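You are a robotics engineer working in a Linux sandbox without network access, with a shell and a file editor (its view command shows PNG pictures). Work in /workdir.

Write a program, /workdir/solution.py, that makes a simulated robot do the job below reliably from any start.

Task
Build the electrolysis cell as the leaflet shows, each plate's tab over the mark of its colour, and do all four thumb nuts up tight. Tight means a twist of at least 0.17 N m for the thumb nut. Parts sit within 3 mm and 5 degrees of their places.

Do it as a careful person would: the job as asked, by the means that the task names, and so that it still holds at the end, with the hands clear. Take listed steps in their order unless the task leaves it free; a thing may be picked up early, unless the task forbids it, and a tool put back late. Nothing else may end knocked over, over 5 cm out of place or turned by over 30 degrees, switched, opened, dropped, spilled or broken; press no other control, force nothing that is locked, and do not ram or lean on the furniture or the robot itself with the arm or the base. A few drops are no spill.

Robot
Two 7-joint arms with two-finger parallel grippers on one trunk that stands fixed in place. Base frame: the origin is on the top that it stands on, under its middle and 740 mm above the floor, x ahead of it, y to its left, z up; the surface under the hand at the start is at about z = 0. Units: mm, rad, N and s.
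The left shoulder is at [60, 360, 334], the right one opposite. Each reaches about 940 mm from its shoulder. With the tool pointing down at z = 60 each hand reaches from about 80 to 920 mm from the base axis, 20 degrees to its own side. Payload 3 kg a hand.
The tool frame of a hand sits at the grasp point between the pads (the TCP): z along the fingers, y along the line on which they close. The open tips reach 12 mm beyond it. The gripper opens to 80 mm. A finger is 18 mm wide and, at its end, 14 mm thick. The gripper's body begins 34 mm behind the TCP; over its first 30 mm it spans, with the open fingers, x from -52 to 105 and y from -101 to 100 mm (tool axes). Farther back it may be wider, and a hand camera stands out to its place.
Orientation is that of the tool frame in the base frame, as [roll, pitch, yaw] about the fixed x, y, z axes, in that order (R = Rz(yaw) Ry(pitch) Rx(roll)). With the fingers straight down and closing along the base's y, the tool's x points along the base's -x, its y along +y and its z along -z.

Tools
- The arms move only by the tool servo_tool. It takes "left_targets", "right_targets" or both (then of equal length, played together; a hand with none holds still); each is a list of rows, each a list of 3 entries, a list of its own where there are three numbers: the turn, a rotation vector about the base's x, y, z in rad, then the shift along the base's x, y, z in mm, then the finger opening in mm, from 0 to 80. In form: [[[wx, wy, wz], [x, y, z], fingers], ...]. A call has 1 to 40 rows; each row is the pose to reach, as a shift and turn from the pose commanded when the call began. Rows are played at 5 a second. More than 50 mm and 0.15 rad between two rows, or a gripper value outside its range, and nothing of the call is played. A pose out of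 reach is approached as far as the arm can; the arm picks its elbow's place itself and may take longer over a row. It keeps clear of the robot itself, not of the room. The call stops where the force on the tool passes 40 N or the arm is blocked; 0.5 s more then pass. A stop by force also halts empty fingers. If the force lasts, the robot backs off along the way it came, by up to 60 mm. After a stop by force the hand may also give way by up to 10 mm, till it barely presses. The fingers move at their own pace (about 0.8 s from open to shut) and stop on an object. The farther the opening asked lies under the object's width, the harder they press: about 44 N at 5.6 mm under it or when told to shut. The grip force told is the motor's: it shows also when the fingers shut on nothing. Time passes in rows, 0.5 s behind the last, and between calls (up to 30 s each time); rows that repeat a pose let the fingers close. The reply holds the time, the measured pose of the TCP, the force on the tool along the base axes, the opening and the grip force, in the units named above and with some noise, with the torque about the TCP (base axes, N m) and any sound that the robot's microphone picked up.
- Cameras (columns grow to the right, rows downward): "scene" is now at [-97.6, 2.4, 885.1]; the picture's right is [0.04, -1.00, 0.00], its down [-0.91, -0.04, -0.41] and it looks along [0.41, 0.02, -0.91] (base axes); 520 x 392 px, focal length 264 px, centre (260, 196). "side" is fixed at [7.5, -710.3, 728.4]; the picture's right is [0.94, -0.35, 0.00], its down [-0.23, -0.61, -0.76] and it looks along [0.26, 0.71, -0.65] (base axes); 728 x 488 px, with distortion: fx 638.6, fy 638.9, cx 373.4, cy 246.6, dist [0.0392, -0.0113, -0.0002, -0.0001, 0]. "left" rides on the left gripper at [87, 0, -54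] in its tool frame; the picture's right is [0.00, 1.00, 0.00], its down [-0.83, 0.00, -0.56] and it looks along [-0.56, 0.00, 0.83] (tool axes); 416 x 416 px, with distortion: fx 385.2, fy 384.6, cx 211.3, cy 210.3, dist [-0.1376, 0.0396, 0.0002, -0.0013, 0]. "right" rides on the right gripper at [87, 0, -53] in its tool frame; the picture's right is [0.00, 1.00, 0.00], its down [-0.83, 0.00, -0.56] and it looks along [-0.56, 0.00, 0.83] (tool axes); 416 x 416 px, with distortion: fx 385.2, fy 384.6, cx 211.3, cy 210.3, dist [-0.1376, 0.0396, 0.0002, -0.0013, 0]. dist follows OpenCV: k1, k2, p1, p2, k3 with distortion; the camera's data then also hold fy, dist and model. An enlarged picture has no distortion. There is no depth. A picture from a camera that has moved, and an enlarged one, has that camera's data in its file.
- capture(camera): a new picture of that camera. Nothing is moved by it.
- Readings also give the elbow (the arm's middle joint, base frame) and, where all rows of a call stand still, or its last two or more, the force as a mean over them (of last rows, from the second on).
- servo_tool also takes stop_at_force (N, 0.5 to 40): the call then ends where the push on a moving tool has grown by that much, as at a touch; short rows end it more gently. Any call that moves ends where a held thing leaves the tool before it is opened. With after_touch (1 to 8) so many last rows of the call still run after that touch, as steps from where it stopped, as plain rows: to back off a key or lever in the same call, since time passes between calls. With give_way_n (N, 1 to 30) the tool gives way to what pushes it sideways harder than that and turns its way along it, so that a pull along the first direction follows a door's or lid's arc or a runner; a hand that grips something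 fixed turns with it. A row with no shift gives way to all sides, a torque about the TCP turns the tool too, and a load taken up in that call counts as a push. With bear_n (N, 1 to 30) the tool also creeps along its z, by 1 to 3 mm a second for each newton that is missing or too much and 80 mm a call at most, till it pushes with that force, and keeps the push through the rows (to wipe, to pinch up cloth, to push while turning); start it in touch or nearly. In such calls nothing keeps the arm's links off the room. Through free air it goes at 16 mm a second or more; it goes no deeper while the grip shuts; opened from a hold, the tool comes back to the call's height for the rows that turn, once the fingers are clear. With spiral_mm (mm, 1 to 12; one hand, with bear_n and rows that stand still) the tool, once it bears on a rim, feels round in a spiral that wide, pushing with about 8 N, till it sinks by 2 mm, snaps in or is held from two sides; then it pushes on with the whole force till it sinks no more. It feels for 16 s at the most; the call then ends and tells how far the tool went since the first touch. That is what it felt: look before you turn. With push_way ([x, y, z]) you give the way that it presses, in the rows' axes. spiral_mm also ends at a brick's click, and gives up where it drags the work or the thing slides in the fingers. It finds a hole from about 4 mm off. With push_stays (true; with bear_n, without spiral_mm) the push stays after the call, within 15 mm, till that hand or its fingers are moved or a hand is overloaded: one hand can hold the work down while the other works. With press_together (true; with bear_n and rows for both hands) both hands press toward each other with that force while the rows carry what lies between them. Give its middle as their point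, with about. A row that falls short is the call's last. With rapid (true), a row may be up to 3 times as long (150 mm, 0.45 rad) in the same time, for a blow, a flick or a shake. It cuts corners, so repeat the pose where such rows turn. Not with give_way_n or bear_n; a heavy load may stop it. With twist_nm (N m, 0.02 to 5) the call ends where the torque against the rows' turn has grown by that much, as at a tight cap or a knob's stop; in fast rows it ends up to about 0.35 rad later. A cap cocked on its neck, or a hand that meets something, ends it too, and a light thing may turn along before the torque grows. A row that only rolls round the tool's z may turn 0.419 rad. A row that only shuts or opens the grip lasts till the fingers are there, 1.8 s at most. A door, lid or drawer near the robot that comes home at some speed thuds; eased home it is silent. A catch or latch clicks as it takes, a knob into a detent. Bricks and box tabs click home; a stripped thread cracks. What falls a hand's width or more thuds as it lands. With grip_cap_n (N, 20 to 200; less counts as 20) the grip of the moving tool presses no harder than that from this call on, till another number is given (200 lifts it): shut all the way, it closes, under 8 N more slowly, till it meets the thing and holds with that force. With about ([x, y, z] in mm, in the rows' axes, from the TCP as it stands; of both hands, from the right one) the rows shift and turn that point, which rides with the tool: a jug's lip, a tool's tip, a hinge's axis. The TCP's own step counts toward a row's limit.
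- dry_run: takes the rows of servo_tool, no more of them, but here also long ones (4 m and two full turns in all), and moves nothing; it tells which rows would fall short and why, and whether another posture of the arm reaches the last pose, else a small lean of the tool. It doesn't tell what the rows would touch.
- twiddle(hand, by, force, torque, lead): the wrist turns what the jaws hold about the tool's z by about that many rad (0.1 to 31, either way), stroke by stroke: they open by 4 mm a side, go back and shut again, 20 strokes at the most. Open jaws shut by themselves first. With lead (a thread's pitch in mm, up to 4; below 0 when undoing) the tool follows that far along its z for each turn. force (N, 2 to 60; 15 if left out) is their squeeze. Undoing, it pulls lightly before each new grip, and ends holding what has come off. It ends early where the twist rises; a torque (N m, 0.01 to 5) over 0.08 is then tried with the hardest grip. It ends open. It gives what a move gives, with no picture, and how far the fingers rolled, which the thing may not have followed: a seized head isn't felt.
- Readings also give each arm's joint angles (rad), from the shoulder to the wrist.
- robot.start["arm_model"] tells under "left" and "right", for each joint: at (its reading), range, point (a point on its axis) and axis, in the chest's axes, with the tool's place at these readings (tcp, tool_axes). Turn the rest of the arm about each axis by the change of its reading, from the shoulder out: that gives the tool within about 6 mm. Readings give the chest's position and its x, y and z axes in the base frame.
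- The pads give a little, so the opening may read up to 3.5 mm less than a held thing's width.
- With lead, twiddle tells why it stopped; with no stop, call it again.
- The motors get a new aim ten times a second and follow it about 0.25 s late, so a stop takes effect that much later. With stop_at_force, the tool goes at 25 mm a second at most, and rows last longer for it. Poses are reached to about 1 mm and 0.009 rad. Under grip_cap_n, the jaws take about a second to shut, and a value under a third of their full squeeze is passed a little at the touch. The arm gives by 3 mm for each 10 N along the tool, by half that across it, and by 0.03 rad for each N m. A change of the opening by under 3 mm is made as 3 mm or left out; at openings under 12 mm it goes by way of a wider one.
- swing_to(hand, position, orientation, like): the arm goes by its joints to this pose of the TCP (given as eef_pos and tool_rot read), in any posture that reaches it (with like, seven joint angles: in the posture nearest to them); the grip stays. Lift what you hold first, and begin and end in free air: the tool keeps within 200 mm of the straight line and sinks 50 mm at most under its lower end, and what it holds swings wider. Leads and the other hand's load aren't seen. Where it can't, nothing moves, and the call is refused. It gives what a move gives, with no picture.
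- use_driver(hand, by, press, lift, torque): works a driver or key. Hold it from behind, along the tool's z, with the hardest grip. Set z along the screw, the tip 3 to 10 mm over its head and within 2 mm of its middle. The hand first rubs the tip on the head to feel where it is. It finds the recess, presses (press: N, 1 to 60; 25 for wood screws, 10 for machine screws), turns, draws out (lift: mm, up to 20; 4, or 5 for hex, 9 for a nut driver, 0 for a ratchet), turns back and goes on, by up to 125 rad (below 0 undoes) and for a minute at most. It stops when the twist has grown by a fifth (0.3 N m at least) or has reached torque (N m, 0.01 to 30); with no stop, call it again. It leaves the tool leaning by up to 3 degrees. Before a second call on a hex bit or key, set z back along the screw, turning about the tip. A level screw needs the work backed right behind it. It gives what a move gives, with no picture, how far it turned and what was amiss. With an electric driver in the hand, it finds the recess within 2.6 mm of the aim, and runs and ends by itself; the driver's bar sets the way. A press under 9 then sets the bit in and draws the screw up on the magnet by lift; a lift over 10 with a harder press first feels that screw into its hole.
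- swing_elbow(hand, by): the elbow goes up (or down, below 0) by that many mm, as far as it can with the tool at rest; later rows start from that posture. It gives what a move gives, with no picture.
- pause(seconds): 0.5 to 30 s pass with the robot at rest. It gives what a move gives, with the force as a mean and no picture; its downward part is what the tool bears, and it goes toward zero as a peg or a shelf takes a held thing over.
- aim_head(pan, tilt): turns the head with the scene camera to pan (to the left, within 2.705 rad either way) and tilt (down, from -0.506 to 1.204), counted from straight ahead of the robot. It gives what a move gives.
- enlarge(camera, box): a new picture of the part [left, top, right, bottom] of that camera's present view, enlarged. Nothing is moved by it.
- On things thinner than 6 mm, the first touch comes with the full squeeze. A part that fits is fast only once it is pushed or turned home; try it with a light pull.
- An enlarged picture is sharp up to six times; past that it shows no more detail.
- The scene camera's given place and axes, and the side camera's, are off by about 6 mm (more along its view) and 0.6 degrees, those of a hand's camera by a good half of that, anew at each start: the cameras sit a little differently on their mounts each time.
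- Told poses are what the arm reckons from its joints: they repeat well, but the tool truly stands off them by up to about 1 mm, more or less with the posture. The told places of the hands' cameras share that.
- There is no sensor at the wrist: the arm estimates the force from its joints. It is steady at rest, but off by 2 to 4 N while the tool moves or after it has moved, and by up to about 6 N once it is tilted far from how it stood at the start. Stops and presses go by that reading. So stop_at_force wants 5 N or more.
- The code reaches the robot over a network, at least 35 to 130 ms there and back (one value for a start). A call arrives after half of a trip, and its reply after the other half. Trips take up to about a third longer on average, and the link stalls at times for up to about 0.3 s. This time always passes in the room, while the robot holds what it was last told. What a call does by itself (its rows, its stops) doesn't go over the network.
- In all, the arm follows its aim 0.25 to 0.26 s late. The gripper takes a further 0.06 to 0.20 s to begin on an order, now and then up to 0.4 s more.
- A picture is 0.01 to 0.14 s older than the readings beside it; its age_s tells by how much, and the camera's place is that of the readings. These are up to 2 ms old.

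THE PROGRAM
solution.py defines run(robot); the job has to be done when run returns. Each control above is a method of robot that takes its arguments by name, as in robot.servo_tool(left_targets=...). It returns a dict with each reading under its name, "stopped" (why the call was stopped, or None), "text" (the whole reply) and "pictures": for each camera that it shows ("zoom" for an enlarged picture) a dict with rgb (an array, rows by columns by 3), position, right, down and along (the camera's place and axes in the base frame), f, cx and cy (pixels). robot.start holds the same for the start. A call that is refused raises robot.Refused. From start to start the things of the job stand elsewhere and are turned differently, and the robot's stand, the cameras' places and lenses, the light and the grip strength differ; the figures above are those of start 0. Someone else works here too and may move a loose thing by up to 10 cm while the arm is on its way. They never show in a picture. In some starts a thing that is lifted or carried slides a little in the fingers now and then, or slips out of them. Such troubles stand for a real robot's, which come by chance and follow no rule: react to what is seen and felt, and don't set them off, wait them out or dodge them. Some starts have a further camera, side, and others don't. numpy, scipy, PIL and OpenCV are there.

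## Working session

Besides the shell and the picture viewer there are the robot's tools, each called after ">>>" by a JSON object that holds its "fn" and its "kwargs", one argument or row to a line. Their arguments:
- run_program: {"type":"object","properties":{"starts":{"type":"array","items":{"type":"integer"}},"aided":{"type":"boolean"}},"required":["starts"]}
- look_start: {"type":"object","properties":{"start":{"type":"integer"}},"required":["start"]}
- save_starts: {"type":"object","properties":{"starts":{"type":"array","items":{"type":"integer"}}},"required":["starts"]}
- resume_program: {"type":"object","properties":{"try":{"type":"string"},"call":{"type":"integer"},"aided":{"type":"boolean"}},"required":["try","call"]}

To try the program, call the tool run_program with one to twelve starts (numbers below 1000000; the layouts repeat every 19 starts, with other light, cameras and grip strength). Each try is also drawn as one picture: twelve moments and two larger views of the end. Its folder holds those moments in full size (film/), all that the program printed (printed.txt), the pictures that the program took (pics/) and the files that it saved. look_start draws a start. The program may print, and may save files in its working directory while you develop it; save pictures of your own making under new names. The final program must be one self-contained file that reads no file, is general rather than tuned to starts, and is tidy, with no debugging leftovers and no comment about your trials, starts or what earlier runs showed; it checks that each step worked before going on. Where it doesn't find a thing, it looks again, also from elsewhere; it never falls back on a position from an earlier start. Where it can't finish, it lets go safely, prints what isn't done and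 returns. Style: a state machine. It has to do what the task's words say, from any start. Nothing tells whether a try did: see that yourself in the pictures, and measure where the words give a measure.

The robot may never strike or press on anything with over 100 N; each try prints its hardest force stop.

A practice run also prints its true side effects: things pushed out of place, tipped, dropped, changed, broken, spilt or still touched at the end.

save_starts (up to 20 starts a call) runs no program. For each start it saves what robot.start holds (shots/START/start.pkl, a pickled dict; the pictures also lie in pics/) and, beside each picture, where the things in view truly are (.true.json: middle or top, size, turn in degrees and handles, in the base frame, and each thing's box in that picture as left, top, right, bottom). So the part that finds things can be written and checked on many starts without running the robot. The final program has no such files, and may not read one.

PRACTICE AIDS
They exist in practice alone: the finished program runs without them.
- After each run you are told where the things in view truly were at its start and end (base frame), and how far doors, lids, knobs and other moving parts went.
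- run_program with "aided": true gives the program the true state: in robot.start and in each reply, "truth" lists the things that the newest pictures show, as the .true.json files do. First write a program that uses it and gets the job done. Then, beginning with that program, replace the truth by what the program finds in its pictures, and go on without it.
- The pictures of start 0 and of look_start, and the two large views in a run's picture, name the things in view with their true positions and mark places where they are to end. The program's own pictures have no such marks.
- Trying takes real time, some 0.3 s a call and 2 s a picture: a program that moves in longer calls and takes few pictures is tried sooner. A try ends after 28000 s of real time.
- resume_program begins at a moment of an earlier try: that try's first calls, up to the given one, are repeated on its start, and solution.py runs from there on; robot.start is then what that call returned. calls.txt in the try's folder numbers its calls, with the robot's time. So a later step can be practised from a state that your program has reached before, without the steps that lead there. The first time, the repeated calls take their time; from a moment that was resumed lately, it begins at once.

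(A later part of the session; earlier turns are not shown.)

```bash
cd /workdir/dev; cat m6_world.py; cat dbg.py; cat sm.py
```

```text
# ---------------------------------------------------------------- what is where

HEAD_TILT = 1.13
TABLE_AREA = ((370, 0), (350, 600))     # middle and reach
ROBOT_FEET = (((0, 0), 55), ((60, 360), 100), ((60, -360), 100))    # middles and radii
CALIBRATION_VIEWS = [flat(25, 0, 185, -1.2), flat(25, 0, 185, 1.2), flat(85, 15, 185, 0), flat(15, -15, 125, 0)]


class Eyes:
    """Takes views with the head's camera and with those of the hands."""

    def __init__(self, arms):
        self.arms = arms
        self.cameras = {name: Camera() for name in ("scene", *HANDS)}
        self.seats = {hand: inverse(arms.tool(hand)) @ told_pose(arms.reading["pictures"][hand]) for hand in HANDS}

    def look(self, hand):
        self.arms.call("pause", seconds=0.5)
        picture = self.arms.call("capture", camera=hand)["pictures"][hand]
        tool, gap = self.arms.tool(hand), self.arms.width(hand) / 2
        pad = gap + 1.5 if self.arms.squeezing(hand) else gap - 2
        fingers = [box((-12, 12), (side * pad, side * (gap + 32)), (-34, 14)).at(tool) for side in (-1, 1)]
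        return View(self.cameras[hand], [picture], fingers, told=tool @ self.seats[hand])

    def overview(self, pan):
        """The table and the leaflet from the head, pieced together from enlarged pictures."""
        self.arms.park()
        self.arms.call("aim_head", pan=pan, tilt=HEAD_TILT)
        whole = self.arms.call("capture", camera="scene")["pictures"]["scene"]
        tiles = []
        for xs, ys in itertools.product(((-20, 330), (330, 760)), ((-600, -200), (-200, 200), (200, 600))):
            top = LEAFLET_HEIGHT if xs[0] > 0 and sum(ys) == 0 else 0
            seen = carry(inverse(told_pose(whole)), box(xs, ys, (0, top)).corners())
            pixels = seen[:, :2] / seen[:, 2:] * whole["f"] + (whole["cx"], whole["cy"])
            frame = np.r_[np.maximum(pixels.min(0) - 2, 0), np.minimum(pixels.max(0) + 2, whole["rgb"].shape[1::-1])]
            tiles.append(self.arms.call("enlarge", camera="scene", box=[int(n) for n in frame])["pictures"]["zoom"])
        return View(self.cameras["scene"], tiles, focal=950)


@dataclass(eq=False)
class Thing:
    shape: Shape
    pose: np.ndarray = None     # None while it is not known
    seen_close: bool = False
    missed_grips: int = 0
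    leads: list = field(default_factory=list)   # where to search for it while it is missing

    @property
    def place(self):
        return self.pose[:3, 3]


class CellLost(Trouble):
    """A hand's camera does not show the cell where it was."""


def convincing(shape):
    """The least score with which a hand's view shows such a thing."""
    return 0.33 if shape is BLOCK else 0.42


def off_the_table(shape):
    """The shape as it looks before other things: the clear block shows its tint only against the table."""
    return shape.without_colours() if shape is BLOCK else shape


def sliding_along(eye, T, rise):
    """T raised by that much along the line of sight from the eye."""
    sight = eye - T[:3, 3]
    return moved(T, sight * rise / sight[2])


def standing(eye, T):
    """The pose T, seen from the eye, of a thing that stands on the table."""
    return flat(*sliding_along(eye, T, -T[2, 3])[:3, 3], yaw_of(T))


def bulk_of(things):
    return [solid for thing in things if thing.pose is not None for solid in thing.shape.bulk(thing.pose)]


def outside(points, circles):
    """Which points lie, seen from above, in none of the circles."""
    free = np.ones(np.shape(points)[:-1], bool)
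    for middle, radius in circles:
        free &= np.linalg.norm(points[..., :2] - middle[:2], axis=-1) > radius
    return free


def table_places(height, step):
    places = grid((*TABLE_AREA[0], height), TABLE_AREA[1], step)
    return places[outside(places, ROBOT_FEET)]


class World:
    """Where the things are, as far as the views have shown it."""

    def __init__(self, room):
        self.room = room
        self.leaflet, self.trays = Thing(LEAFLET), [Thing(SHEET_TRAY), Thing(BAR_TRAY)]
        self.loose = [Thing(step.shape) for step in assembly()]
        self.built = []     # with their poses in the cell's frame
        self.mirages = []   # things from the head's views that a closer look did not bear out

    def known(self, without=None):
        return [thing for thing in self.loose if thing.pose is not None and thing is not without]

    def unknown(self, shape):
        return [thing for thing in self.loose if thing.pose is None and thing.shape is shape]

    def forget(self, part):
        if not part.seen_close:
            self.mirages.append(replace(part))
        part.pose, part.seen_close, part.leads = None, False, [np.r_[part.place[:2], 10]]

    def built_things(self):
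        return [Thing(thing.shape, self.room.cell @ thing.pose) for thing in self.built]

    def on_cell(self, T):
        return math.dist(T[:2, 3], self.room.cell[:2, 3]) < 60 and T[2, 3] > STACK_FOOT

    def cell_boxes(self):
        """The cell as far as it is built, and the leaflet."""
        return (bulk_of([Thing(CELL, self.room.cell)] + self.built_things())
                + [solid.grown(3) for solid in bulk_of([self.leaflet])])

    def boxes(self, without=None):
        return self.cell_boxes() + bulk_of(self.trays + self.known(without))

    def cell_clutter(self):
        return Clutter(self.cell_boxes(), self.room.cell[:3, 3])

    # -- from the head

    def find_cell(self, view):
        """Finds the leaflet and the cell's base."""
        if self.leaflet.pose is None:
            T, score = search(LEAFLET, view, grid((520, 0, 0), (130, 250), 6), 2, 0.2)[0]
            if score < 0.4:
                raise Trouble("the leaflet is not to be seen")
            self.leaflet.pose = self.room.leaflet = standing(view.eye, T)
        shape = CELL.with_parts(self.built, (BAR, NUT))
        T, score = search(shape, view.without(bulk_of([self.leaflet])), table_places(0, 7), 3)[0]
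        if score < 0.3:
            raise Trouble("the cell's base is not to be seen")
        self.room.cell = standing(view.eye, T)

    def survey(self, view):
        """Finds the trays and parts whose places are not known."""
        view = view.without([solid.grown(3) for solid in bulk_of([self.leaflet] + self.built_things())])
        for tray in self.trays:
            if tray.pose is None:
                T, score = search(tray.shape, view, table_places(0, 7), 2, 0.2)[0]
                tray.pose = standing(view.eye, T) if score > 0.3 else None
        for shape in (GASKET, ANODE, MEMBRANE, CATHODE, BAR, NUT, BLOCK):
            missing = self.unknown(shape)
            if missing:
                taken = self.rivals(shape) + [thing for thing in self.mirages if thing.shape is shape]
                if shape is BLOCK:
                    taken += [Thing(CELL, self.room.cell)] + [t for t in self.known() if t.shape not in (BAR, NUT)]
                found = self.candidates(shape, view, table_places(12, 5 if shape in (BAR, NUT) else 7), len(missing), taken)
                for part, (T, score) in zip(missing, found):
                    if score > 0.3:
                        part.pose, part.leads = self.rested(part, T, view.eye, 25), []

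    def rivals(self, shape, without=None):
        """The other things of this shape that lie in plain sight."""
        built = self.built_things() if shape in (BAR, NUT) else []
        return [thing for thing in self.known(without) + built if thing.shape is shape]

    def masked(self, view, rivals):
        """The view, blind to the rivals and to the leaflet with its drawings."""
        return view.without([solid.grown(1) for solid in bulk_of(rivals + [self.leaflet])])

    @staticmethod
    def candidates(shape, view, places, count, taken):
        """The likeliest poses among the places for things of this shape, apart from the taken ones."""
        circles = [(thing.place, 18 if shape is NUT else 25) for thing in taken] + list(ROBOT_FEET)
        places = places[outside(places, circles) & view.shows(places)]
        found = search(shape, view, places, count + 2) if len(places) else []
        return [(T, score) for T, score in found if outside(T[:3, 3], circles)]

    def rested(self, part, T, eye, doubt):
        """The pose T, moved along the line of sight to where the part lies on something."""
        shape, T = part.shape, tidied(part.shape, T)
        if T[2, 2] > 0.9985:
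            T = flat(*T[:3, 3], yaw_of(T))
        floors = [thing.shape.boxes[0].at(thing.pose) for thing in self.trays + [Thing(CELL, self.room.cell)]
                  if thing.pose is not None]
        gaps = [Clutter(boxes, T[:3, 3]).leeway(shape.bulk(T)) for boxes in (floors, self.boxes(part))]
        gap = gaps[0] if gaps[0] < 0 else min(gaps, key=abs)
        return sliding_along(eye, T, -gap) if gap < doubt and (abs(gap) < doubt or gaps[0] < 0) else T

    # -- from a hand

    def hunt(self, part, view, point):
        """Looks around the point, also on the cell, for a part whose place is not known."""
        shape, rivals = part.shape, self.rivals(part.shape)
        levels = [grid((*point[:2], 10), 150, 5)]
        if math.dist(point[:2], self.room.cell[:2, 3]) < 150:
            levels += [grid(self.room.cell[:3, 3] + (0, 0, height), 70, 4) for height in (35, 55, 75)]
        masked = self.masked(view, rivals)
        found = [entry for places in levels for entry in self.candidates(shape, masked, places, 1, rivals)]
        T, score = max(found, key=lambda entry: entry[1], default=(None, 0))
        if score >= convincing(shape):
            part.pose, part.seen_close, part.leads = self.rested(part, T, view.eye, 6), True, []

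    def sight(self, part, view, reach, spread, heights=None):
        """Looks for the part within reach of where it is thought to be; tells whether it is there."""
        rivals = [thing for thing in self.rivals(part.shape, part) if math.dist(thing.place, part.place) > 20]
        T, score = locate(part.shape, [self.masked(view, rivals) if reach > 30 else view], part.pose, reach, spread, heights)
        if score < convincing(part.shape) or any(math.dist(thing.place, T[:3, 3]) < 10 for thing in rivals):
            return False
        part.pose, part.seen_close = self.rested(part, T, view.eye, 3.5), True
        return True

    def sight_around(self, part, view):
        """Looks for the part at its place and then around it, and takes in its neighbours as well."""
        if not (self.sight(part, view, 24, 0.35) or self.sight(part, view, 120, math.pi, (5, 20))):
            return False
        for thing in self.known(part):
            if math.dist(thing.place, part.place) < 130 and view.shows(thing.place[None])[0] and not thing.seen_close:
                self.sight(thing, view, 15, 0.2)
        for fixture in self.trays + [self.leaflet]:
            if fixture.pose is not None and min(off_slab(part.place, b.pose, b.half) for b in bulk_of([fixture])) < 70:
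                self.refit_fixture(fixture, view)
        part.pose = self.rested(part, part.pose, view.eye, 3.5)
        return True

    def refit_fixture(self, fixture, view):
        steps = (0,) if fixture.seen_close else (-6, -3, 0, 3, 6)
        starts = [fixture.pose @ pose((x, y, 0)) for x in steps for y in steps]
        T, score = best_fit(fixture.shape, starts, [view], (4, 4, 0.1, 0.001, 0.001, 0.01), 3, bulk_of(self.known()))
        if score > 0.4:
            fixture.pose, fixture.seen_close = T, True
            self.room.leaflet = self.leaflet.pose

    def sight_cell(self, view, blocks=()):
        """Measures the cell's pose; blocks hide parts of it. The bars have play, so they only guide the fit."""
        whole = CELL.with_parts(self.built, (BAR, NUT))
        outline, before = whole.without_colours(), self.room.cell
        starts = [before @ pose((x, y, 0)) for x in (-4, 0, 4) for y in (-4, 0, 4)]
        T, score = best_fit(outline, starts, [view], LEVEL, 3, blocks)
        if score < (0.33 if apart(T, before)[0] < 1.5 else 0.45):
            rough, _ = locate(whole, [view.without(blocks[:1])], before, 110, 0.8)
            T, score = fit(outline, standing(view.eye, rough), [view], LEVEL, 3, blocks)
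            if score < 0.5:
                raise CellLost("the cell is not where it was")
        exact = CELL.with_parts(self.built, (NUT,)).without_colours()
        T, _ = fit(exact, T, [view], (0.7, 0.7, 0.1, 0.001, 0.001, 0.015), 1.0, blocks)
        self.room.cell = flat(*T[:2, 3], 0, yaw_of(T))

    def sight_on_guides(self, shape, seat, view):
        """The pose of a part that is on the pins or rods over this seat, or None if none shows there."""
        starts = [self.room.cell @ seat @ pose((0, 0, z)) for z in (0, 3, 6, 10, 15, 22)]
        slack = (0.3, 0.3, 5, 0.02, 0.02, 0.02) if shape is NUT else (0.7, 0.7, 5, 0.1, 0.1, 0.02)
        T, score = best_fit(off_the_table(shape), starts, [view], slack, 2.5)
        return T if score > 0.48 else None


import pickle, time, traceback
_F = open('log.txt', 'w'); _VIEWS = []; _J = {}; _N = [0]
np.set_printoptions(precision=1, suppress=True, linewidth=200)
def _log(*a): print(*a, file=_F, flush=True)
_NAMES = {'cell gasket':GASKET,'anode plate':ANODE,'cathode plate':CATHODE,'membrane frame':MEMBRANE,'top cell block':BLOCK,'clamp bar':BAR,'thumb nut':NUT,'cell base':CELL,'leaflet':LEAFLET}
def _tpose(t):
    T=flat(*t['centre'],math.radians(t['yaw'])); n=t['name']
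    if 'anode' in n: T=T@flat(12,0,0,math.pi)
    if 'cathode' in n: T=T@flat(-12,0,0,0)
    if 'bar' in n: T=T@flat(0,0,0,math.pi/2)
    if 'base' in n: T[2,3]=0
    if n=='leaflet': T=T@flat(0,-96.5,-133,math.pi/2)
    return T
def _ps(T): return 'None' if T is None else '(%.1f %.1f %.1f y%.0f t%.0f)' % (*T[:3,3], math.degrees(yaw_of(T)), math.degrees(math.acos(np.clip(T[2,2],-1,1))))
def _vs(shape, T):
    ts = [t for t in _J.get('truth', []) if getattr(_NAMES.get(t['name']),'name',0)==shape.name]
    if not ts or T is None: return ''
    t = min(ts, key=lambda t: math.dist(_tpose(t)[:3,3], T[:3,3]))
    return ' err%s tt%s' % (T[:3,3]-_tpose(t)[:3,3], t['tilt'])
_call = Arms.call
def _logged(self, control, **a):
    _N[0] += 1
    try: r = _call(self, control, **a)
    except Trouble as e: _log('  #%d' % _N[0], control, 'REFUSED', str(e)[:200]); raise
    if r.get('truth'): _J['truth'] = r['truth']
    h = a.get('hand') or ('left' if 'left_targets' in a else 'right' if 'right_targets' in a else None)
    if h:
        ex = [l[:100] for l in r['text'].split('\n') if l and not l.startswith(('left','right','chest','head','clock','truth','stop'))]
        o = {k:v for k,v in a.items() if k not in ('hand','left_targets','right_targets','position','orientation','like')}
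        T = self.tool(h)
        _log('  #%d' % _N[0], r['clock'], control[:5], h[0], o or '', T[:3,3], 'y%.0f t%.0f' % (math.degrees(yaw_of(T)), math.degrees(tilt_of(T))), 'w', r[h+'_gripper_width'], 'g', r[h+'_gripper_force'], 'F', r[h+'_wrist_force'], 'Mz', r[h+'_moment'][2], (r['stopped'] or '')[:70], ex or '')
    return r
Arms.call = _logged
_look = Eyes.look
def _looked(self, hand):
    v = _look(self, hand); j = _J['job']
    _VIEWS.append(dict(n=_N[0], hand=hand, rgb=np.uint8(np.clip(v.rgb,0,255)), told=v.told, mount=v.camera.mount, focal=v.focal, centre=v.centre, known=np.packbits(v.known), grain=v.grain, tool=self.arms.tool(hand), width=self.arms.width(hand), truth=_J.get('truth'), state=_J['state'], cell=j.room.cell, held=j.held, part=j.part and (j.part.shape.name, j.part.pose), built=[(t.shape.name,t.pose.copy()) for t in j.world.built], loose=[(t.shape.name,t.pose) for t in j.world.loose], fixtures=[(t.shape.name,t.pose) for t in j.world.trays+[j.world.leaflet]]))
    _log('  look', len(_VIEWS)-1, hand[0])
    return v
Eyes.look = _looked
def _wrapfit(name):
    f = globals()[name]
    def g(shape, *a, **k):
        _J['depth'] = _J.get('depth', 0) + 1
        try: out = f(shape, *a, **k)
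        finally: _J['depth'] -= 1
        if not _J['depth']:
            for T, s in (out if name == 'search' else [out]): _log('   ', name, shape.name, _ps(T), '%.2f' % s, _vs(shape, T))
        return out
    globals()[name] = g
for _n in ('search', 'locate', 'best_fit', 'fit'): _wrapfit(_n)
def _wrapstate(name):
    f = getattr(Job, name)
    def g(self):
        _J['state'] = name; t0 = time.process_time()
        _log(name.upper(), self.todo[0].shape.name if self.todo else '', 12-len(self.todo))
        try: out = f(self)
        except Trouble as e: _log('TROUBLE', name, e); raise
        r = self.reach
        if name in ('choose','approach','carry','align') and r: _log('   plan', r.hand, _ps(r.tool), 'c%.1f w%.1f o%.0f' % (r.cost, r.width, r.opening), 'floor'*int(r.on_floor), '' if r.shift is None else r.shift, 'part', self.part and _ps(self.part.pose), 'held', _ps(self.held), 'cpu%.0f' % (time.process_time()-t0))
        return out
    setattr(Job, name, g)
for _s in State:
    if hasattr(Job, _s.name.lower()): _wrapstate(_s.name.lower())
_stroke = Job.stroke
def _stroked(self, nut, angle, squeeze, steps=1):
    t = _stroke(self, nut, angle, squeeze, steps); _log('   STROKE nut', [n is nut for n in self.nuts].index(True), 'a%.1f twist %.2f h%.2f' % (t[0], t[1], self.height_of(nut))); return t
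Job.stroke = _stroked
_print = print
def print(*a, **k):
    if k or a[0].startswith(('Not done', 'The cell')): _print(*a, **k)
    else: _J.setdefault('tr', []).append(a[0][:45])
_route = Room.route
def _routed(self, hand, start, goal, other, barred=()):
    try: return _route(self, hand, start, goal, other, barred)
    except Trouble: _log('   NOROUTE', hand, np.round(start,2).tolist(), np.round(goal,2).tolist(), np.round(other,2).tolist()); raise
Room.route = _routed
def run(robot):
    job = _J['job'] = Job(robot); _J['truth'] = robot.start.get('truth', [])
    try: job.run()
    except Exception: _log(traceback.format_exc()); raise
    finally: _log('END', job.arms.reading['clock'], _J.get('tr')); pickle.dump(_VIEWS, open('views.pkl', 'wb'))
import sys,glob,re
for r in sys.argv[1:]:
  for f in sorted(glob.glob(f'/workdir/runs/{r}*/log.txt')):
    out=[];step=None
    for n,l in enumerate(open(f),1):
        if l.startswith('TROUBLE'): out.append(f'\n   !{n}:'+l[8:].strip()[:90])
        elif l.startswith(('DRAG','SET_DOWN','SURVEY','SEARCH','GIVE_UP','REVISIT')): out.append(f'{l.split()[0].lower()}@{n}')
        elif l.startswith('END'): out.append('\n   '+' '.join(l.split()[:2]))
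        elif 'Traceback' in l or 'NOROUTE' in l or 'REFUSED' in l or 'passed its limit' in l: out.append(f'\n   ?{n}:'+l.strip()[:150])
    print(f.split('/')[3],' '.join(out))
```

```bash
cd /workdir/dev; python3 sm.py 027; sed -n 325,375p ../runs/027_start20/log.txt | cut -c1-220
```

```text
027_start18 
   ?95:#59 swing_to REFUSED swing_to was refused: it found no way there; nothing moved 
   ?96:#60 swing_to REFUSED swing_to was refused: it found no way there; nothing moved 
   ?97:#61 swing_to REFUSED swing_to was refused: it found no way there; nothing moved 
   ?99:#63 swing_to REFUSED swing_to was refused: it found no way there; nothing moved 
   ?100:#64 swing_to REFUSED swing_to was refused: it found no way there; nothing moved 
   !101:carry the left arm finds no way 
   !252:choose there is no way to take the cathode plate as it seems to lie search@255 drag@273 set_down@309 set_down@397 set_down@487 
   END 1741.0
027_start20 
   !345:approach the left hand did not get where it should: it fell short 
   !356:approach the left hand did not get where it should: it fell short 
   !367:approach the left hand did not get where it should: it fell short 
   !381:approach the right hand did not get where it should: it fell short 
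   !393:approach the right hand did not get where it should: it fell short 
   !407:approach the left hand did not get where it should: it fell short 
   !427:grip the left hand did not get where it should: it fell short 
   !442:approach the right hand did not get where it should: it fell short 
   !454:approach the right hand did not get where it should: it fell short 
   !468:approach the left hand did not get where it should: it fell short set_down@494 set_down@856 
   ?858:#552 786.3 swing r  [335.3  -0.  185. ] y-0 t27 w 22.6 g 27.8 F [-0.6, 1.5, 1.1] Mz 0.24 stopped (right hand): the force on the tool passed its limit  
   !859:set_down the right arm was stopped on its way: stopped (right hand): the force on the tool set_down@865 
   ?866:#555 791.2 swing r  [331.7   3.4 151.4] y30 t26 w 22.6 g 27.7 F [-0.5, -0.4, 4.7] Mz 0.11 stopped (right hand): the force on the tool passed its limit 
   !867:set_down the right arm was stopped on its way: stopped (right hand): the force on the tool set_down@873 
   ?874:#558 796.1 swing r  [332.3   1.6 141.3] y75 t23 w 22.6 g 28.0 F [1.4, 0.6, 6.1] Mz -0.18 stopped (right hand): the force on the tool passed its limit  
   !875:set_down the right arm was stopped on its way: stopped (right hand): the force on the tool set_down@881 
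   ?882:#561 800.8 swing r  [329.1   3.4 142.1] y65 t22 w 22.6 g 27.8 F [-0.1, -1.4, 4.8] Mz -0.03 stopped (right hand): the force on the tool passed its limi 
   !883:set_down the right arm was stopped on its way: stopped (right hand): the force on the tool set_down@889 
   ?890:#564 805.9 swing r  [330.6   6.1 140.7] y13 t24 w 22.6 g 26.7 F [-0.6, 0.2, 0.8] Mz -0.03 stopped (right hand): the force on the tool passed its limit 
   !891:set_down the right arm was stopped on its way: stopped (right hand): the force on the tool set_down@897 
   ?899:#568 811.6 servo r  [331.8   1.7 110.9] y44 t27 w 22.6 g 27.6 F [1.4, 2.5, 1.0] Mz -0.19 stopped in row 3 (right hand): the force on the tool passed i 
   !900:set_down the right hand did not get where it should: stopped in row 3 (right hand): the fo set_down@907 
   END 1561.9
027_start21 
   !91:grip the part slipped out of the fingers search@98 
   ?227:#140 200.9 servo l {'stop_at_force': 5.0} [441.8 357.6  16.5] y93 t0 w 65.9 g 0.1 F [-1.6, 1.0, -0.6] Mz 0.04 stopped in row 10 (left hand): the force set_down@347 
   ?438:#280 swing_to REFUSED swing_to was refused: it found no way there; nothing moved 
   !601:carry the part slipped out of the fingers search@606 
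   !756:approach no plan for taking the thumb nut holds set_down@791 survey@852 
   !876:approach the thumb nut is not where it was search@882 
   !895:approach the thumb nut is not where it was search@899 
   !932:approach the thumb nut is not where it was search@936 
   !965:approach the thumb nut is not where it was search@971 
   !992:approach the thumb nut is not where it was search@998 
   !1072:thread the thread has not taken the thumb nut 
   !1102:thread the thread has not taken the thumb nut set_down@1111 set_down@1158 set_down@1192 set_down@1233 
   END 2116.0
027_start22 drag@374 
   END 1536.2
027_start24 
   !252:approach the right hand did not get where it should: it fell short 
   !270:grip the right hand did not get where it should: it fell short 
   !287:approach the right hand did not get where it should: it fell short 
   !299:approach the right hand did not get where it should: it fell short 
   !314:approach the left hand did not get where it should: it fell short 
   !327:approach the left hand did not get where it should: it fell short 
   !346:approach the right hand did not get where it should: it fell short set_down@374 set_down@832 set_down@868 set_down@916 
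   END 1724.6
027_start25 
   !520:carry the part slipped out of the fingers search@525 survey@691 
   !752:thread the thread has not taken the thumb nut 
   !785:thread the thread has not taken the thumb nut 
   !816:thread the thread has not taken the thumb nut 
   !846:thread the thread has not taken the thumb nut 
   !882:thread the thread has not taken the thumb nut 
   !911:thread the thread has not taken the thumb nut 
   !943:thread the thread has not taken the thumb nut set_down@952 
   !983:approach the thumb nut is not where it was search@987 
   END 1759.9
  #200 257.5 servo r {'stop_at_force': 12.0} [178.6 -49.4  55.6] y-109 t1 w 55.1 g 23.0 F [0.3, 0.0, 0.6] Mz 0.16  
  #201 258.4 servo r  [178.5 -49.4  55.5] y-109 t1 w 64.0 g 0.0 F [0.3, -0.1, 0.5] Mz 0.16  
  #202 259.6 servo r  [178.4 -49.3  80.7] y-109 t1 w 64.0 g 0.0 F [-1.1, 0.7, -1.0] Mz -0.02  
  #203 260.7 servo r  [178.7 -49.7 146.1] y-109 t1 w 64.0 g 0.0 F [-0.3, -0.4, 0.1] Mz -0.01  
CHECK gasket 4
  look 37 r
    best_fit cell base (178.8 -48.2 -0.0 y-109 t0) 0.71  err[-0.2 -0.2 -0. ] tt0
    fit cell base (178.8 -48.2 -0.0 y-109 t0) 0.71  err[-0.2 -0.2 -0. ] tt0
    best_fit gasket (178.8 -48.2 43.7 y-109 t1) 0.74  err[-0.2 -0.2 -1.3] tt0
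CHOOSE top block 5
   plan left (232.2 -310.4 20.9 y79 t153) c6.1 w56.0 o66   part (232.1 -315.1 11.8 y81 t4) held None cpu2
APPROACH top block 5
  #206 265.2 swing r  [210.6  34.4 216.3] y-109 t1 w 64.0 g 0.1 F [-1.3, 0.5, 0.4] Mz -0.12  
  #207 267.9 swing r  [ 432.1 -245.6  823. ] y-112 t34 w 64.0 g 0.1 F [-0.8, 0.1, -0.4] Mz -0.13  
  #208 270.0 swing l  [471.3  77.1 346.7] y100 t0 w 80.1 g 0.0 F [1.0, -0.1, 0.5] Mz -0.13  
  #209 272.8 swing l  [ 229.1 -309.7  131. ] y79 t27 w 80.1 g 0.1 F [1.4, 2.3, 2.5] Mz -0.15  
  look 38 l
    locate top block (233.8 -313.9 8.8 y81 t1) 0.40  err[-1.2 -0.9 -0.2] tt0
  #212 275.6 servo l  [ 229.3 -309.6  130.9] y79 t27 w 66.0 g 0.1 F [1.6, 2.2, 2.4] Mz -0.16  
  #213 276.7 servo l {'stop_at_force': 12.0} [ 230.3 -309.8  120.6] y80 t26 w 66.0 g 0.0 F [1.1, 1.2, 2.4] Mz -0.06  
TROUBLE approach the left hand did not get where it should: it fell short
RECOVER top block 5
CHOOSE top block 5
   plan left (234.2 -311.0 16.5 y-99 t160) c5.0 w56.0 o66   part (233.8 -313.7 9.0 y81 t0) held None cpu1
APPROACH top block 5
  #214 279.3 swing l  [ 230.8 -308.9  210. ] y80 t26 w 66.0 g 0.1 F [0.7, -0.2, 0.9] Mz -0.04  
  #215 283.8 swing l  [ 234.1 -311.   126.4] y-99 t20 w 66.0 g 0.0 F [0.1, 0.1, 1.2] Mz -0.08  
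  look 39 l
    locate top block (234.0 -312.8 8.6 y81 t1) 0.51  err[-1.   0.2 -0.4] tt0
  #218 286.4 servo l  [ 234.1 -311.   126.5] y-99 t20 w 66.0 g 0.0 F [0.1, 0.3, 1.4] Mz -0.07  
  #219 287.4 servo l {'stop_at_force': 12.0} [ 234.  -311.4  114.3] y-99 t20 w 66.0 g 0.0 F [1.1, 0.1, 1.4] Mz -0.11  
TROUBLE approach the left hand did not get where it should: it fell short
RECOVER top block 5
  #220 288.2 servo l  [ 233.6 -311.   130. ] y-99 t20 w 66.0 g 0.1 F [0.8, 0.6, 2.0] Mz -0.15  
CHOOSE top block 5
   plan left (234.4 -310.2 16.5 y81 t160) c7.3 w56.0 o66   part (234.0 -312.9 9.0 y81 t0) held None cpu1
APPROACH top block 5
  #221 293.9 swing l  [ 234.4 -309.7  126.4] y81 t20 w 66.0 g 0.2 F [1.2, -0.3, 1.8] Mz 0.01  
  look 40 l
    locate top block (234.0 -312.4 8.9 y82 t1) 0.38  err[-1.   0.6 -0.1] tt0
  #224 296.9 servo l  [ 234.3 -309.8  126.4] y81 t20 w 66.0 g 0.1 F [1.2, -0.3, 1.7] Mz 0.01  
  #225 298.0 servo l {'stop_at_force': 12.0} [ 234.1 -309.8  113.4] y81 t20 w 66.0 g 0.1 F [1.2, 1.3, 1.5] Mz -0.13  
TROUBLE approach the left hand did not get where it should: it fell short
RECOVER top block 5
  #226 298.7 servo l  [ 233.9 -309.4  131.4] y81 t20 w 66.0 g 0.1 F [0.9, -0.8, 0.4] Mz -0.13  
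CHOOSE top block 5
   plan right (234.4 -309.7 16.5 y-98 t160) c7.5 w56.0 o66   part (234.0 -312.4 9.0 y82 t0) held None cpu1
APPROACH top block 5
  #227 301.9 swing l  [471.7  78.3 346.9] y119 t1 w 66.0 g 0.1 F [1.3, 1.5, 1.3] Mz -0.06  
  #228 304.0 swing l  [431.8 244.8 822.7] y112 t34 w 66.0 g 0.1 F [0.2, 0.1, 1.7] Mz -0.04  
  #229 306.1 swing r  [472.5 -77.6 347.2] y-100 t0 w 64.0 g 0.1 F [0.2, 0.8, 0.7] Mz 0.17  
```

```bash
cd /workdir/dev; sed -n 232,275p ../runs/027_start24/log.txt | cut -c1-220; echo ...; sed -n 335,375p ../runs/027_start24/log.txt | cut -c1-220
```

```text
  look 25 l
    best_fit cell base (215.5 35.7 0.0 y-164 t0) 0.68  err[ 0.5 -0.3  0. ] tt0
    fit cell base (215.5 35.7 0.0 y-164 t0) 0.68  err[ 0.5 -0.3  0. ] tt0
    best_fit membrane frame (215.7 36.0 37.6 y-164 t0) 0.83  err[ 0.7  0.  -0.4] tt0
CHOOSE cathode plate 3
   plan right (221.2 261.1 21.2 y86 t146) c15.4 w56.0 o66 floor  part (224.4 292.7 9.4 y-95 t3) held None cpu1
APPROACH cathode plate 3
  #144 204.1 swing l  [253.9 -44.  208.6] y-164 t1 w 64.0 g 0.2 F [1.0, -2.1, 0.9] Mz -0.05  
  #145 208.0 swing l  [432.3 244.6 822.4] y112 t34 w 64.0 g 0.0 F [2.5, 0.2, 2.0] Mz -0.07  
  #146 210.1 swing r  [472.1 -77.3 347.2] y-100 t1 w 64.4 g 0.1 F [-1.5, 0.1, -0.1] Mz -0.06  
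  #147 214.0 swing r  [219.6 261.5 131.1] y86 t34 w 64.4 g 0.2 F [0.5, 0.4, 1.3] Mz -0.09  
  look 26 r
    locate cathode plate (229.0 285.5 18.6 y-94 t1) 0.85  err[-0.6 -0.4 -1.4] tt0
    best_fit sheet tray (309.0 319.8 -0.1 y-0 t0) 0.39 
  #150 217.7 servo r  [230.1 289.8 139.2] y86 t27 w 64.4 g 0.0 F [0.5, 0.5, 0.4] Mz -0.13  
  look 27 r
    locate cathode plate (229.2 285.5 18.5 y-94 t1) 0.83  err[-0.5 -0.5 -1.5] tt0
    best_fit sheet tray (309.5 320.0 -0.1 y-0 t0) 0.52 
  #153 221.3 servo r  [229.8 289.8 139.2] y86 t27 w 64.4 g 0.0 F [0.4, 0.5, 0.1] Mz -0.14  
  #154 223.0 servo r {'stop_at_force': 12.0} [229.6 289.8 114.7] y86 t27 w 64.4 g 0.1 F [-1.5, 0.1, 2.2] Mz -0.13  
TROUBLE approach the right hand did not get where it should: it fell short
RECOVER cathode plate 3
  #155 223.8 servo r  [230.4 289.5 130.2] y86 t27 w 64.4 g 0.0 F [0.3, 1.9, 0.0] Mz -0.25  
CHOOSE cathode plate 3
   plan right (229.5 290.3 28.8 y-94 t153) c7.2 w56.0 o66   part (229.2 285.8 19.5 y-94 t0) held None cpu1
APPROACH cathode plate 3
  #156 229.9 swing r  [229.  290.2 139. ] y-94 t27 w 64.4 g 0.0 F [0.1, -0.1, 0.1] Mz -0.05  
  look 28 r
    locate cathode plate (229.2 305.7 13.4 y-91 t15) 0.53  err[-0.4 19.7 -6.6] tt0
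    best_fit sheet tray (309.5 318.4 -0.1 y-0 t0) 0.59 
  #159 234.9 servo r  [229.1 290.2 138.9] y-93 t27 w 64.4 g 0.0 F [0.1, -0.1, 0.1] Mz -0.04  
  #160 238.0 servo r {'stop_at_force': 12.0} [231.  271.7  77.9] y-92 t20 w 64.4 g 0.2 F [-0.6, -0.6, 0.5] Mz 0.01  
  look 29 r
    locate cathode plate (228.7 286.0 18.1 y-94 t1) 0.77  err[-0.9 -0.  -1.9] tt0
    best_fit sheet tray (309.9 318.4 -0.1 y-0 t0) 0.51 
   plan right (229.0 288.5 29.9 y-94 t153) c5.1 w56.0 o66   part (228.7 284.0 19.4 y-94 t0) held None cpu4
GRIP cathode plate 3
  #163 241.5 servo r  [230.1 283.3  69.5] y-93 t24 w 64.4 g 0.0 F [-1.3, 1.1, 1.4] Mz -0.14  
TROUBLE grip the right hand did not get where it should: it fell short
RECOVER cathode plate 3
  #164 242.7 servo r  [229.9 283.3 104.1] y-93 t25 w 64.4 g 0.0 F [-0.8, 0.3, 0.6] Mz -0.16  
  #165 243.6 servo r  [228.9 283.2 128.9] y-94 t25 w 64.4 g 0.1 F [-0.7, 0.0, 0.0] Mz -0.16  
CHOOSE cathode plate 3
   plan right (229.0 288.5 29.9 y-94 t153) c9.1 w56.0 o66   part (228.7 284.0 19.4 y-94 t0) held None cpu1
...
  #199 318.0 swing r  [330.   60.3 347. ] y-77 t0 w 64.4 g 0.0 F [-1.7, 1.2, -0.1] Mz -0.04  
  #200 320.2 swing r  [229.4 289.2 138.8] y-93 t27 w 64.4 g 0.1 F [1.2, -0.6, 2.5] Mz -0.05  
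  look 35 r
    locate cathode plate (229.5 303.9 15.4 y-91 t15) 0.50  err[-0.1 17.9 -4.6] tt0
    best_fit sheet tray (309.4 319.2 -0.1 y-0 t0) 0.62 
  #203 328.5 swing r  [230.9 273.6 141.1] y88 t12 w 64.4 g 0.1 F [-0.8, 0.2, -0.4] Mz -0.06  
  look 36 r
    locate cathode plate (229.1 285.2 18.0 y-94 t1) 0.83  err[-0.5 -0.8 -2. ] tt0
    best_fit sheet tray (309.7 320.1 -0.1 y-0 t0) 0.58 
  #206 331.9 servo r  [230.9 273.7 141.1] y88 t12 w 64.4 g 0.1 F [-0.8, 0.2, -0.4] Mz -0.07  
  #207 334.0 servo r {'stop_at_force': 12.0} [230.  279.9 104.6] y87 t16 w 64.4 g 0.0 F [-2.3, -0.4, 1.8] Mz -0.17  
TROUBLE approach the right hand did not get where it should: it fell short
RECOVER cathode plate 3
  #208 334.8 servo r  [229.1 279.8 130.5] y87 t16 w 64.4 g 0.0 F [-0.6, 0.0, 0.2] Mz -0.22  
CHOOSE cathode plate 3
   plan right (227.4 256.7 25.1 y86 t160) c12.3 w56.0 o66   part (229.2 285.7 19.6 y-94 t0) held None cpu1
APPROACH cathode plate 3
  #209 336.7 servo r  [227.1 256.  135.3] y86 t20 w 64.4 g 0.0 F [0.0, 0.1, 1.2] Mz -0.18  
  look 37 r
    locate cathode plate (229.3 285.7 18.5 y-94 t1) 0.84  err[-0.3 -0.3 -1.5] tt0
    best_fit sheet tray (309.7 320.4 -0.1 y-0 t0) 0.54 
  #212 340.1 servo r  [227.  256.4 135.6] y86 t20 w 64.4 g 0.0 F [-0.3, 0.6, 1.5] Mz -0.22  
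  #213 343.4 servo r {'stop_at_force': 12.0} [227.7 256.8  70.1] y86 t20 w 64.4 g 0.0 F [-1.4, 1.0, 1.4] Mz -0.08  
  look 38 r
    locate cathode plate (229.7 285.5 18.6 y-94 t1) 0.81  err[ 0.1 -0.5 -1.4] tt0
    best_fit sheet tray (310.3 320.4 -0.1 y-0 t0) 0.27 
   plan right (227.9 256.8 25.1 y86 t160) c10.7 w56.0 o66   part (229.7 285.8 19.6 y-94 t0) held None cpu3
GRIP cathode plate 3
  #216 346.8 servo r  [227.8 256.8  59.9] y86 t20 w 64.4 g 0.1 F [-1.1, 0.4, 2.5] Mz -0.08  
  #217 348.2 servo r {'stop_at_force': 8.0} [228.4 257.   41.3] y86 t20 w 64.4 g 0.1 F [-1.9, -0.4, 0.9] Mz -0.11  
  #218 349.9 servo r {'stop_at_force': 5.0} [228.1 256.7  25.3] y86 t20 w 64.4 g 0.2 F [-0.7, 0.8, 2.1] Mz -0.02  
  #219 351.5 servo r {'grip_cap_n': 20} [228.  257.   25.3] y86 t20 w 55.8 g 16.6 F [-0.5, 0.6, 2.5] Mz 0.0  
  #220 352.9 servo r  [227.7 256.9  39.7] y86 t20 w 55.8 g 16.7 F [-0.2, 1.3, -1.1] Mz -0.18  
  #221 354.1 servo r  [227.4 256.8  70. ] y86 t20 w 55.8 g 16.6 F [0.4, -1.1, -0.2] Mz -0.12  
  #222 355.3 servo r  [227.9 256.  135.3] y86 t20 w 55.8 g 16.6 F [-0.1, 0.5, -0.4] Mz -0.24  
CARRY cathode plate 3
  look 39 r
    best_fit cathode plate (230.3 285.1 128.3 y-93 t1) 0.59  err[ 0.7  0.2 -0.7] tt0
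   plan right (227.9 256.8 25.1 y86 t160) c10.7 w56.0 o66   part (229.7 285.8 19.6 y-94 t0) held (24.9 0.5 16.4 y180 t158) cpu0
SET_DOWN cathode plate 3
  #225 362.5 swing r  [365.3  63.8 125.4] y-90 t17 w 55.8 g 16.9 F [-3.2, 0.4, -3.0] Mz 0.0  
```

```bash
cd /workdir; ls runs/027_start20; sed -n 210,216p runs/027_start20/calls.txt | cut -c1-700; ls dev; ls runs | sed 's/_start.*//' | uniq -c | tr '\n' ' '; grep -l dry_run dev/*.py
```

```text
calls.txt
film
film.png
log.txt
pics
printed.txt
solution.py
views.pkl
210 273.9 s pause
211 273.9 s capture
212 275.6 s servo_tool
213 276.7 s servo_tool
214 279.3 s swing_to
215 283.8 s swing_to
216 284.9 s pause
an10.py
an3.py
an4.py
an5.py
an6.py
an7.py
an8.py
an9.py
build.sh
dbg.py
e1.py
e10.py
e11.py
e2.py
e3.py
e4.py
e5.py
e6.py
e7.py
e8.py
e9.py
ends.py
kin0.py
lib.py
load.py
m0_head.py
m1_body.py
m2_arms.py
m3_shapes.py
m4_sight.py
m5_plan.py
m6_world.py
m7_job.py
mont.py
mounts.pkl
par3.pkl
sm.py
sv.py
t1.py
t10.py
t11.py
t12.py
t13.py
t14.py
t15.py
t16.py
t17.py
t18.py
t19.py
t2.py
t20.py
t21.py
t22.py
t3.pkl
t3.py
t4.py
t5.py
t6.pkl
t6.py
t7.py
t8.py
t9.py
v0.py
x1.py
x2.py
x3.py
xlib.py
      1 002       1 003       1 004       1 005       1 006       1 007       1 008       1 009       1 010       1 011       1 012       1 013       1 014       4 015      12 016       1 017       1 018       2 019       6 020       1 021       1 022       4 023       1 024       6 025       1 026       6 027 dev/e11.py
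dev/e2.py
dev/e3.py
```

```bash
cd /workdir/dev; cat e11.py; cat xlib.py; for r in ../runs/0*; do if grep -q "dry" $r/solution.py 2>/dev/null; then echo $r; head -c 1500 $r/printed.txt; fi; done
```

```text
def run(robot):
    room = Room(); A = Arms(robot, room); room.cell=flat(180,-79,0,.02); room.leaflet=flat(453.56,-119.63,0,-.035)
    rows=[[[0,0,0],[-25*k,0,30*k],80] for k in (1,2,3,4)]
    A.call('servo_tool',left_targets=rows,right_targets=rows)
    for h in HANDS: A.travel(h,PARKED)
    h='left'
    T=lambda x,d,z: flat(x,-38.5+d,z,math.pi/2)@DOWN
    A.travel(h,room.posture(h,T(205,45,130))[0]); A.fingers(h,0)
    for x,d in ((205,47),(205,38),(205,31),(205,24),(240,38),(280,31)):
        A.slide(h,T(x,d,70)); A.slide(h,T(x,d,16),step=5,stop_at_force=5); print(x,d,A.tool(h)[:3,3],A.reading['stopped']); A.slide(h,moved(A.tool(h),(0,0,50)))
    A.slide(h,T(240,38,140)); A.fingers(h,80)
    B=flat(154,-234,9,math.radians(-51))
    for off,skew,pitch in ((-27,0,0),(-27,.22,0),(-27,.44,0),(-27,.44,.2),(-35,.22,0),(-35,.44,0),(-35,0,.3),(-27,-.22,0),(-27,-.44,0)):
      for flip in (0,math.pi):
        G=B@flat(off,0,8,skew)@pose(turn=(0,-pitch,0))@flat(0,0,0,flip)@DOWN
        q=postures(h,G); q=q[abs(q[:,4])<1.9]
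        q1,c=room.posture(h,moved(G,(0,40,130)))
        if q1 is None: print(off,skew,pitch,flip,'no high'); continue
        A.travel(h,q1); t=A.tool(h)
        r=A.call('dry_run',left_targets=[[turn_of(X@inverse(t)).tolist(),(X-t)[:3,3].tolist(),70] for X in (moved(G,(0,0,45)),G)])
        print(off,skew,pitch,round(flip),round(room.clearance(h,q).max(),1) if len(q) else None,r['text'][:260].replace('\n',' '))
import numpy as np, cv2, pickle, math
from scipy.spatial.transform import Rotation as Rot
def down(yaw): return Rot.from_euler('xyz',[math.pi,0,yaw]).as_matrix()
class Rec:
    def __init__(s,robot):
        s.r=robot; s.log=[]; s.last=robot.start; s.n=0
        s.cmd={h:s.pose(h) for h in('left','right')}; s.open={h:robot.start[h+'_gripper_width'] for h in('left','right')}
        s.log.append(('start',{},robot.start))
    def pose(s,h): return np.array(s.last[h+'_eef_pos'],float),Rot.from_euler('xyz',s.last[h+'_tool_rot']).as_matrix()
    def call(s,name,tag='',**k):
        r=getattr(s.r,name)(**k); s.n+=1
        if 'left_eef_pos' in r: s.last=r
        s.log.append((name,dict(k,tag=tag),r)); return r
    def save(s): pickle.dump(s.log,open('log.pkl','wb'))
    def move(s,h,p=None,R=None,o=None,v=45,w=0.14,hold=0,turn=None,quiet=False,**k):
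        p0,R0=s.cmd[h]
        p=p0 if p is None else np.array(p,float); R=R0 if R is None else R
        if o is not None: s.open[h]=o
        rv=Rot.from_matrix(R@R0.T).as_rotvec()
        if turn is not None: rv=np.array([0,0,turn]); R=Rot.from_rotvec(rv).as_matrix()@R0
        n=max(1,math.ceil(np.linalg.norm(p-p0)/v),math.ceil(np.linalg.norm(rv)/w))
        rows=[[(rv*t).tolist(),((p-p0)*t).tolist(),s.open[h]] for t in list(np.arange(1,n+1)/n)+[1]*hold]
        r=s.call('servo_tool',**{h+'_targets':rows},**k)
        s.cmd[h]=(p,R)
        pm,Rm=s.pose(h)
        if not quiet: print(s.n,h,'to',p.round(1),'err',(pm-p).round(1),(Rot.from_matrix(Rm@R.T).as_rotvec()*1e3).round(0),'F',r[h+'_wrist_force'],'w',r[h+'_gripper_width'],r[h+'_gripper_force'],r['stopped'] or '', np.round(r[h+'_joint angles'],2))
        if r['stopped']: s.cmd[h]=(pm,Rm)
        return r
    def cap(s,c,tag=''): return s.call('capture',tag=tag,camera=c)
    def zoom(s,c,box,tag=''): return s.call('enlarge',tag=tag,camera=c,box=box)
    def look(s,h,target,yaw,dist,o=None,tilt=0,**k):
        R=down(yaw)@Rot.from_rotvec([0,tilt,0]).as_matrix()
        c=np.array([87,0,-53.5])+dist*np.array([-.562,0,.827])
        return s.move(h,np.array(target)-R@c,R,o,**k)
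def extra(r): return [l for l in r['text'].split('\n') if not l.startswith(('left_','right_','chest','head','clock','truth'))]
../runs/004_start0
1 left to [450. 300. 380.] err [ 0.1 -0.4 -0.5] [ 1. -0.  1.] F [-0.2, -1.4, -0.6] w 80.0 0.0  [ 0.22 -0.51 -0.06  2.45 -0.03  1.2   0.18]
2 right to [ 450. -300.  350.] err [-0.6 -0.7  0.2] [-0. -3.  0.] F [0.7, 0.2, 0.0] w 80.0 0.0  [ 0.05 -0.49  0.09  2.52  0.04  1.11  0.11]
left [261, 337, 30] left hand would fall short: row 1, 2 (row 1: the arm would meet the robot's body; short by 43.0 mm and 0.244 rad; no clear posture reaches the last pose from here; it does with the tool turned by [0.0, 0.262, 0.0] rad about the base axes) ['left hand would fall short']
left [261, 337, 30] left hand would fall short: row 1, 2 (row 1: the arm would meet the robot's body; short by 46.0 mm and 0.279 rad; no clear posture reaches the last pose from here; it does with the tool turned by [-0.192, 0.192, 0.0] rad about the base axes) ['left hand would fall short']
left [214, 453, 30] left hand would fall short: row 1, 2 (row 1: the arm would meet the robot's body; short by 87.0 mm and 0.401 rad; no clear posture reaches the last pose from here; it does with the tool turned by [0.0, 0.262, 0.0] rad about the base axes) ['left hand would fall short']
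left [214, 453, 30] left hand would fall short: row 1, 2 (row 1: the arm would meet the robot's body; short by 92.0 mm and 0.436 rad; no clear posture reaches the last pose from here; it does with the tool turned by [-0.192, -0.192, 0.0] rad about the base axes) ['left hand would fall short']
left [207, 309, 30] left hand would fall short: row 1,../runs/005_start0
1 left to [450. 300. 380.] err [ 0.1 -0.4 -0.5] [ 1. -0.  1.] F [-0.2, -1.4, -0.6] w 80.0 0.0  [ 0.22 -0.51 -0.06  2.45 -0.03  1.2   0.18]
2 right to [ 450. -300.  350.] err [-0.6 -0.7  0.2] [-0. -3.  0.] F [0.7, 0.2, 0.0] w 80.0 0.0  [ 0.05 -0.49  0.09  2.52  0.04  1.11  0.11]
swing left [114. 360. 868.] 5.9 [ 0.4  0.2 -0.2] [-2.46 -0.76 -0.32  1.67  1.86  2.84 -0.87] []
swing right [ 114. -360.  868.] 5.1 [ 0.2 -0.2  0.1] [-2.46 -0.76 -0.33  1.67  1.86  2.84 -0.87] []
swing right [428.  19. 283.] 6.6 [-0.1  0.5 -0.1] [ 0.63  0.    0.17  2.2  -0.    0.95  0.  ] []
swing right [330 100 250] 2.2 [ 0.1  0.2 -0.3] [ 1.21  0.06 -0.17  2.22  0.01  0.86  1.03] []
swing right [330 100 250] 2.0 [-0.2  0.2 -0.4] [ 0.88  0.06  0.16  2.22 -0.02  0.86  1.45] []
swing right [330 100 250] 1.9 [-0.2  0.2 -0.6] [ 0.89  0.06  0.15  2.22 -0.01  0.86  1.85] []
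swing right [330 100 250] 8.7 [-0.2  0.4 -0.1] [ 0.66  0.06  0.39  2.22 -0.03  0.86 -3.65] []
swing right [330 100 250] 5.5 [ 0.1  0.1 -0.2] [ 0.72  0.06  0.32  2.22 -0.02  0.86 -0.52] []
swing right [330 100 250] 1.9 [-0.3  0.2 -0.3] [ 1.04  0.06  0.    2.22  0.    0.86 -0.13] []
swing right [330 100 250] 2.0 [ 0.2 -0.1  0. ] [ 1.32  0.06 -0.28  2.22  0.02  0.86  0.25] []
swing right [330 100 250] 2.4 [ 0.4 -0.2 -0.2] [ 1.31  0.06 -0.28  2.23  0.02  0.86  1.02] []
swing right [330 100 250] 5.5 [-0.2  0.4 -0.3] [ 1.13  0.06 -0.09  2.22  0.    0.86 -2.1 ] []
swing right [330 100 250] 1.9 [-0.2  0.4 -0.4] [ 1.37  0.06 -0.33  2.22  0.02  0.8../runs/018_start3
205 47 [205.3   8.6  34.4] stopped in row 9 (left hand): the force on the tool changed by as much as was asked; the commanded pose now lies on the row's line, as far along as the tool got
205 38 [204.9  -0.7  35. ] stopped in row 9 (left hand): the force on the tool changed by as much as was asked; the commanded pose now lies on the row's line, as far along as the tool got
205 31 [206.1  -7.7  34.4] stopped in row 9 (left hand): the force on the tool changed by as much as was asked; the commanded pose now lies on the row's line, as far along as the tool got
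205 24 [204.6 -14.6  24.5] stopped in row 11 (left hand): the force on the tool changed by as much as was asked; the commanded pose now lies on the row's line, as far along as the tool got
240 38 [239.8  -0.6  15.9] None
280 31 [280.1  -7.9  16.1] None
-27 0 0 0 no high
-27 0 0 3 -28.9 left hand would fall short: row 1, 2 (row 1: the arm would meet the robot's body; short by 58.0 mm and 0.0 rad; no clear posture reaches the last pose from here; it does with the tool turned by [-0.524, 0.052, 0.0] rad about the base axes)
-27 0.22 0 0 no high
-27 0.22 0 3 -35.9 left hand would fall short: row 1, 2 (row 1: the arm would meet the robot's body; short by 61.0 mm and 0.0 rad; no clear posture reaches the last pose from here)
-27 0.44 0 0 no high
-27 0.44 0 3 -37.8 left hand would fall short: row 1, 2 (row 1: the arm would meet the robot's body; short by 63.0 mm and 0.0 rad; no clear posture reaches the last pose from here)
-27 0
```

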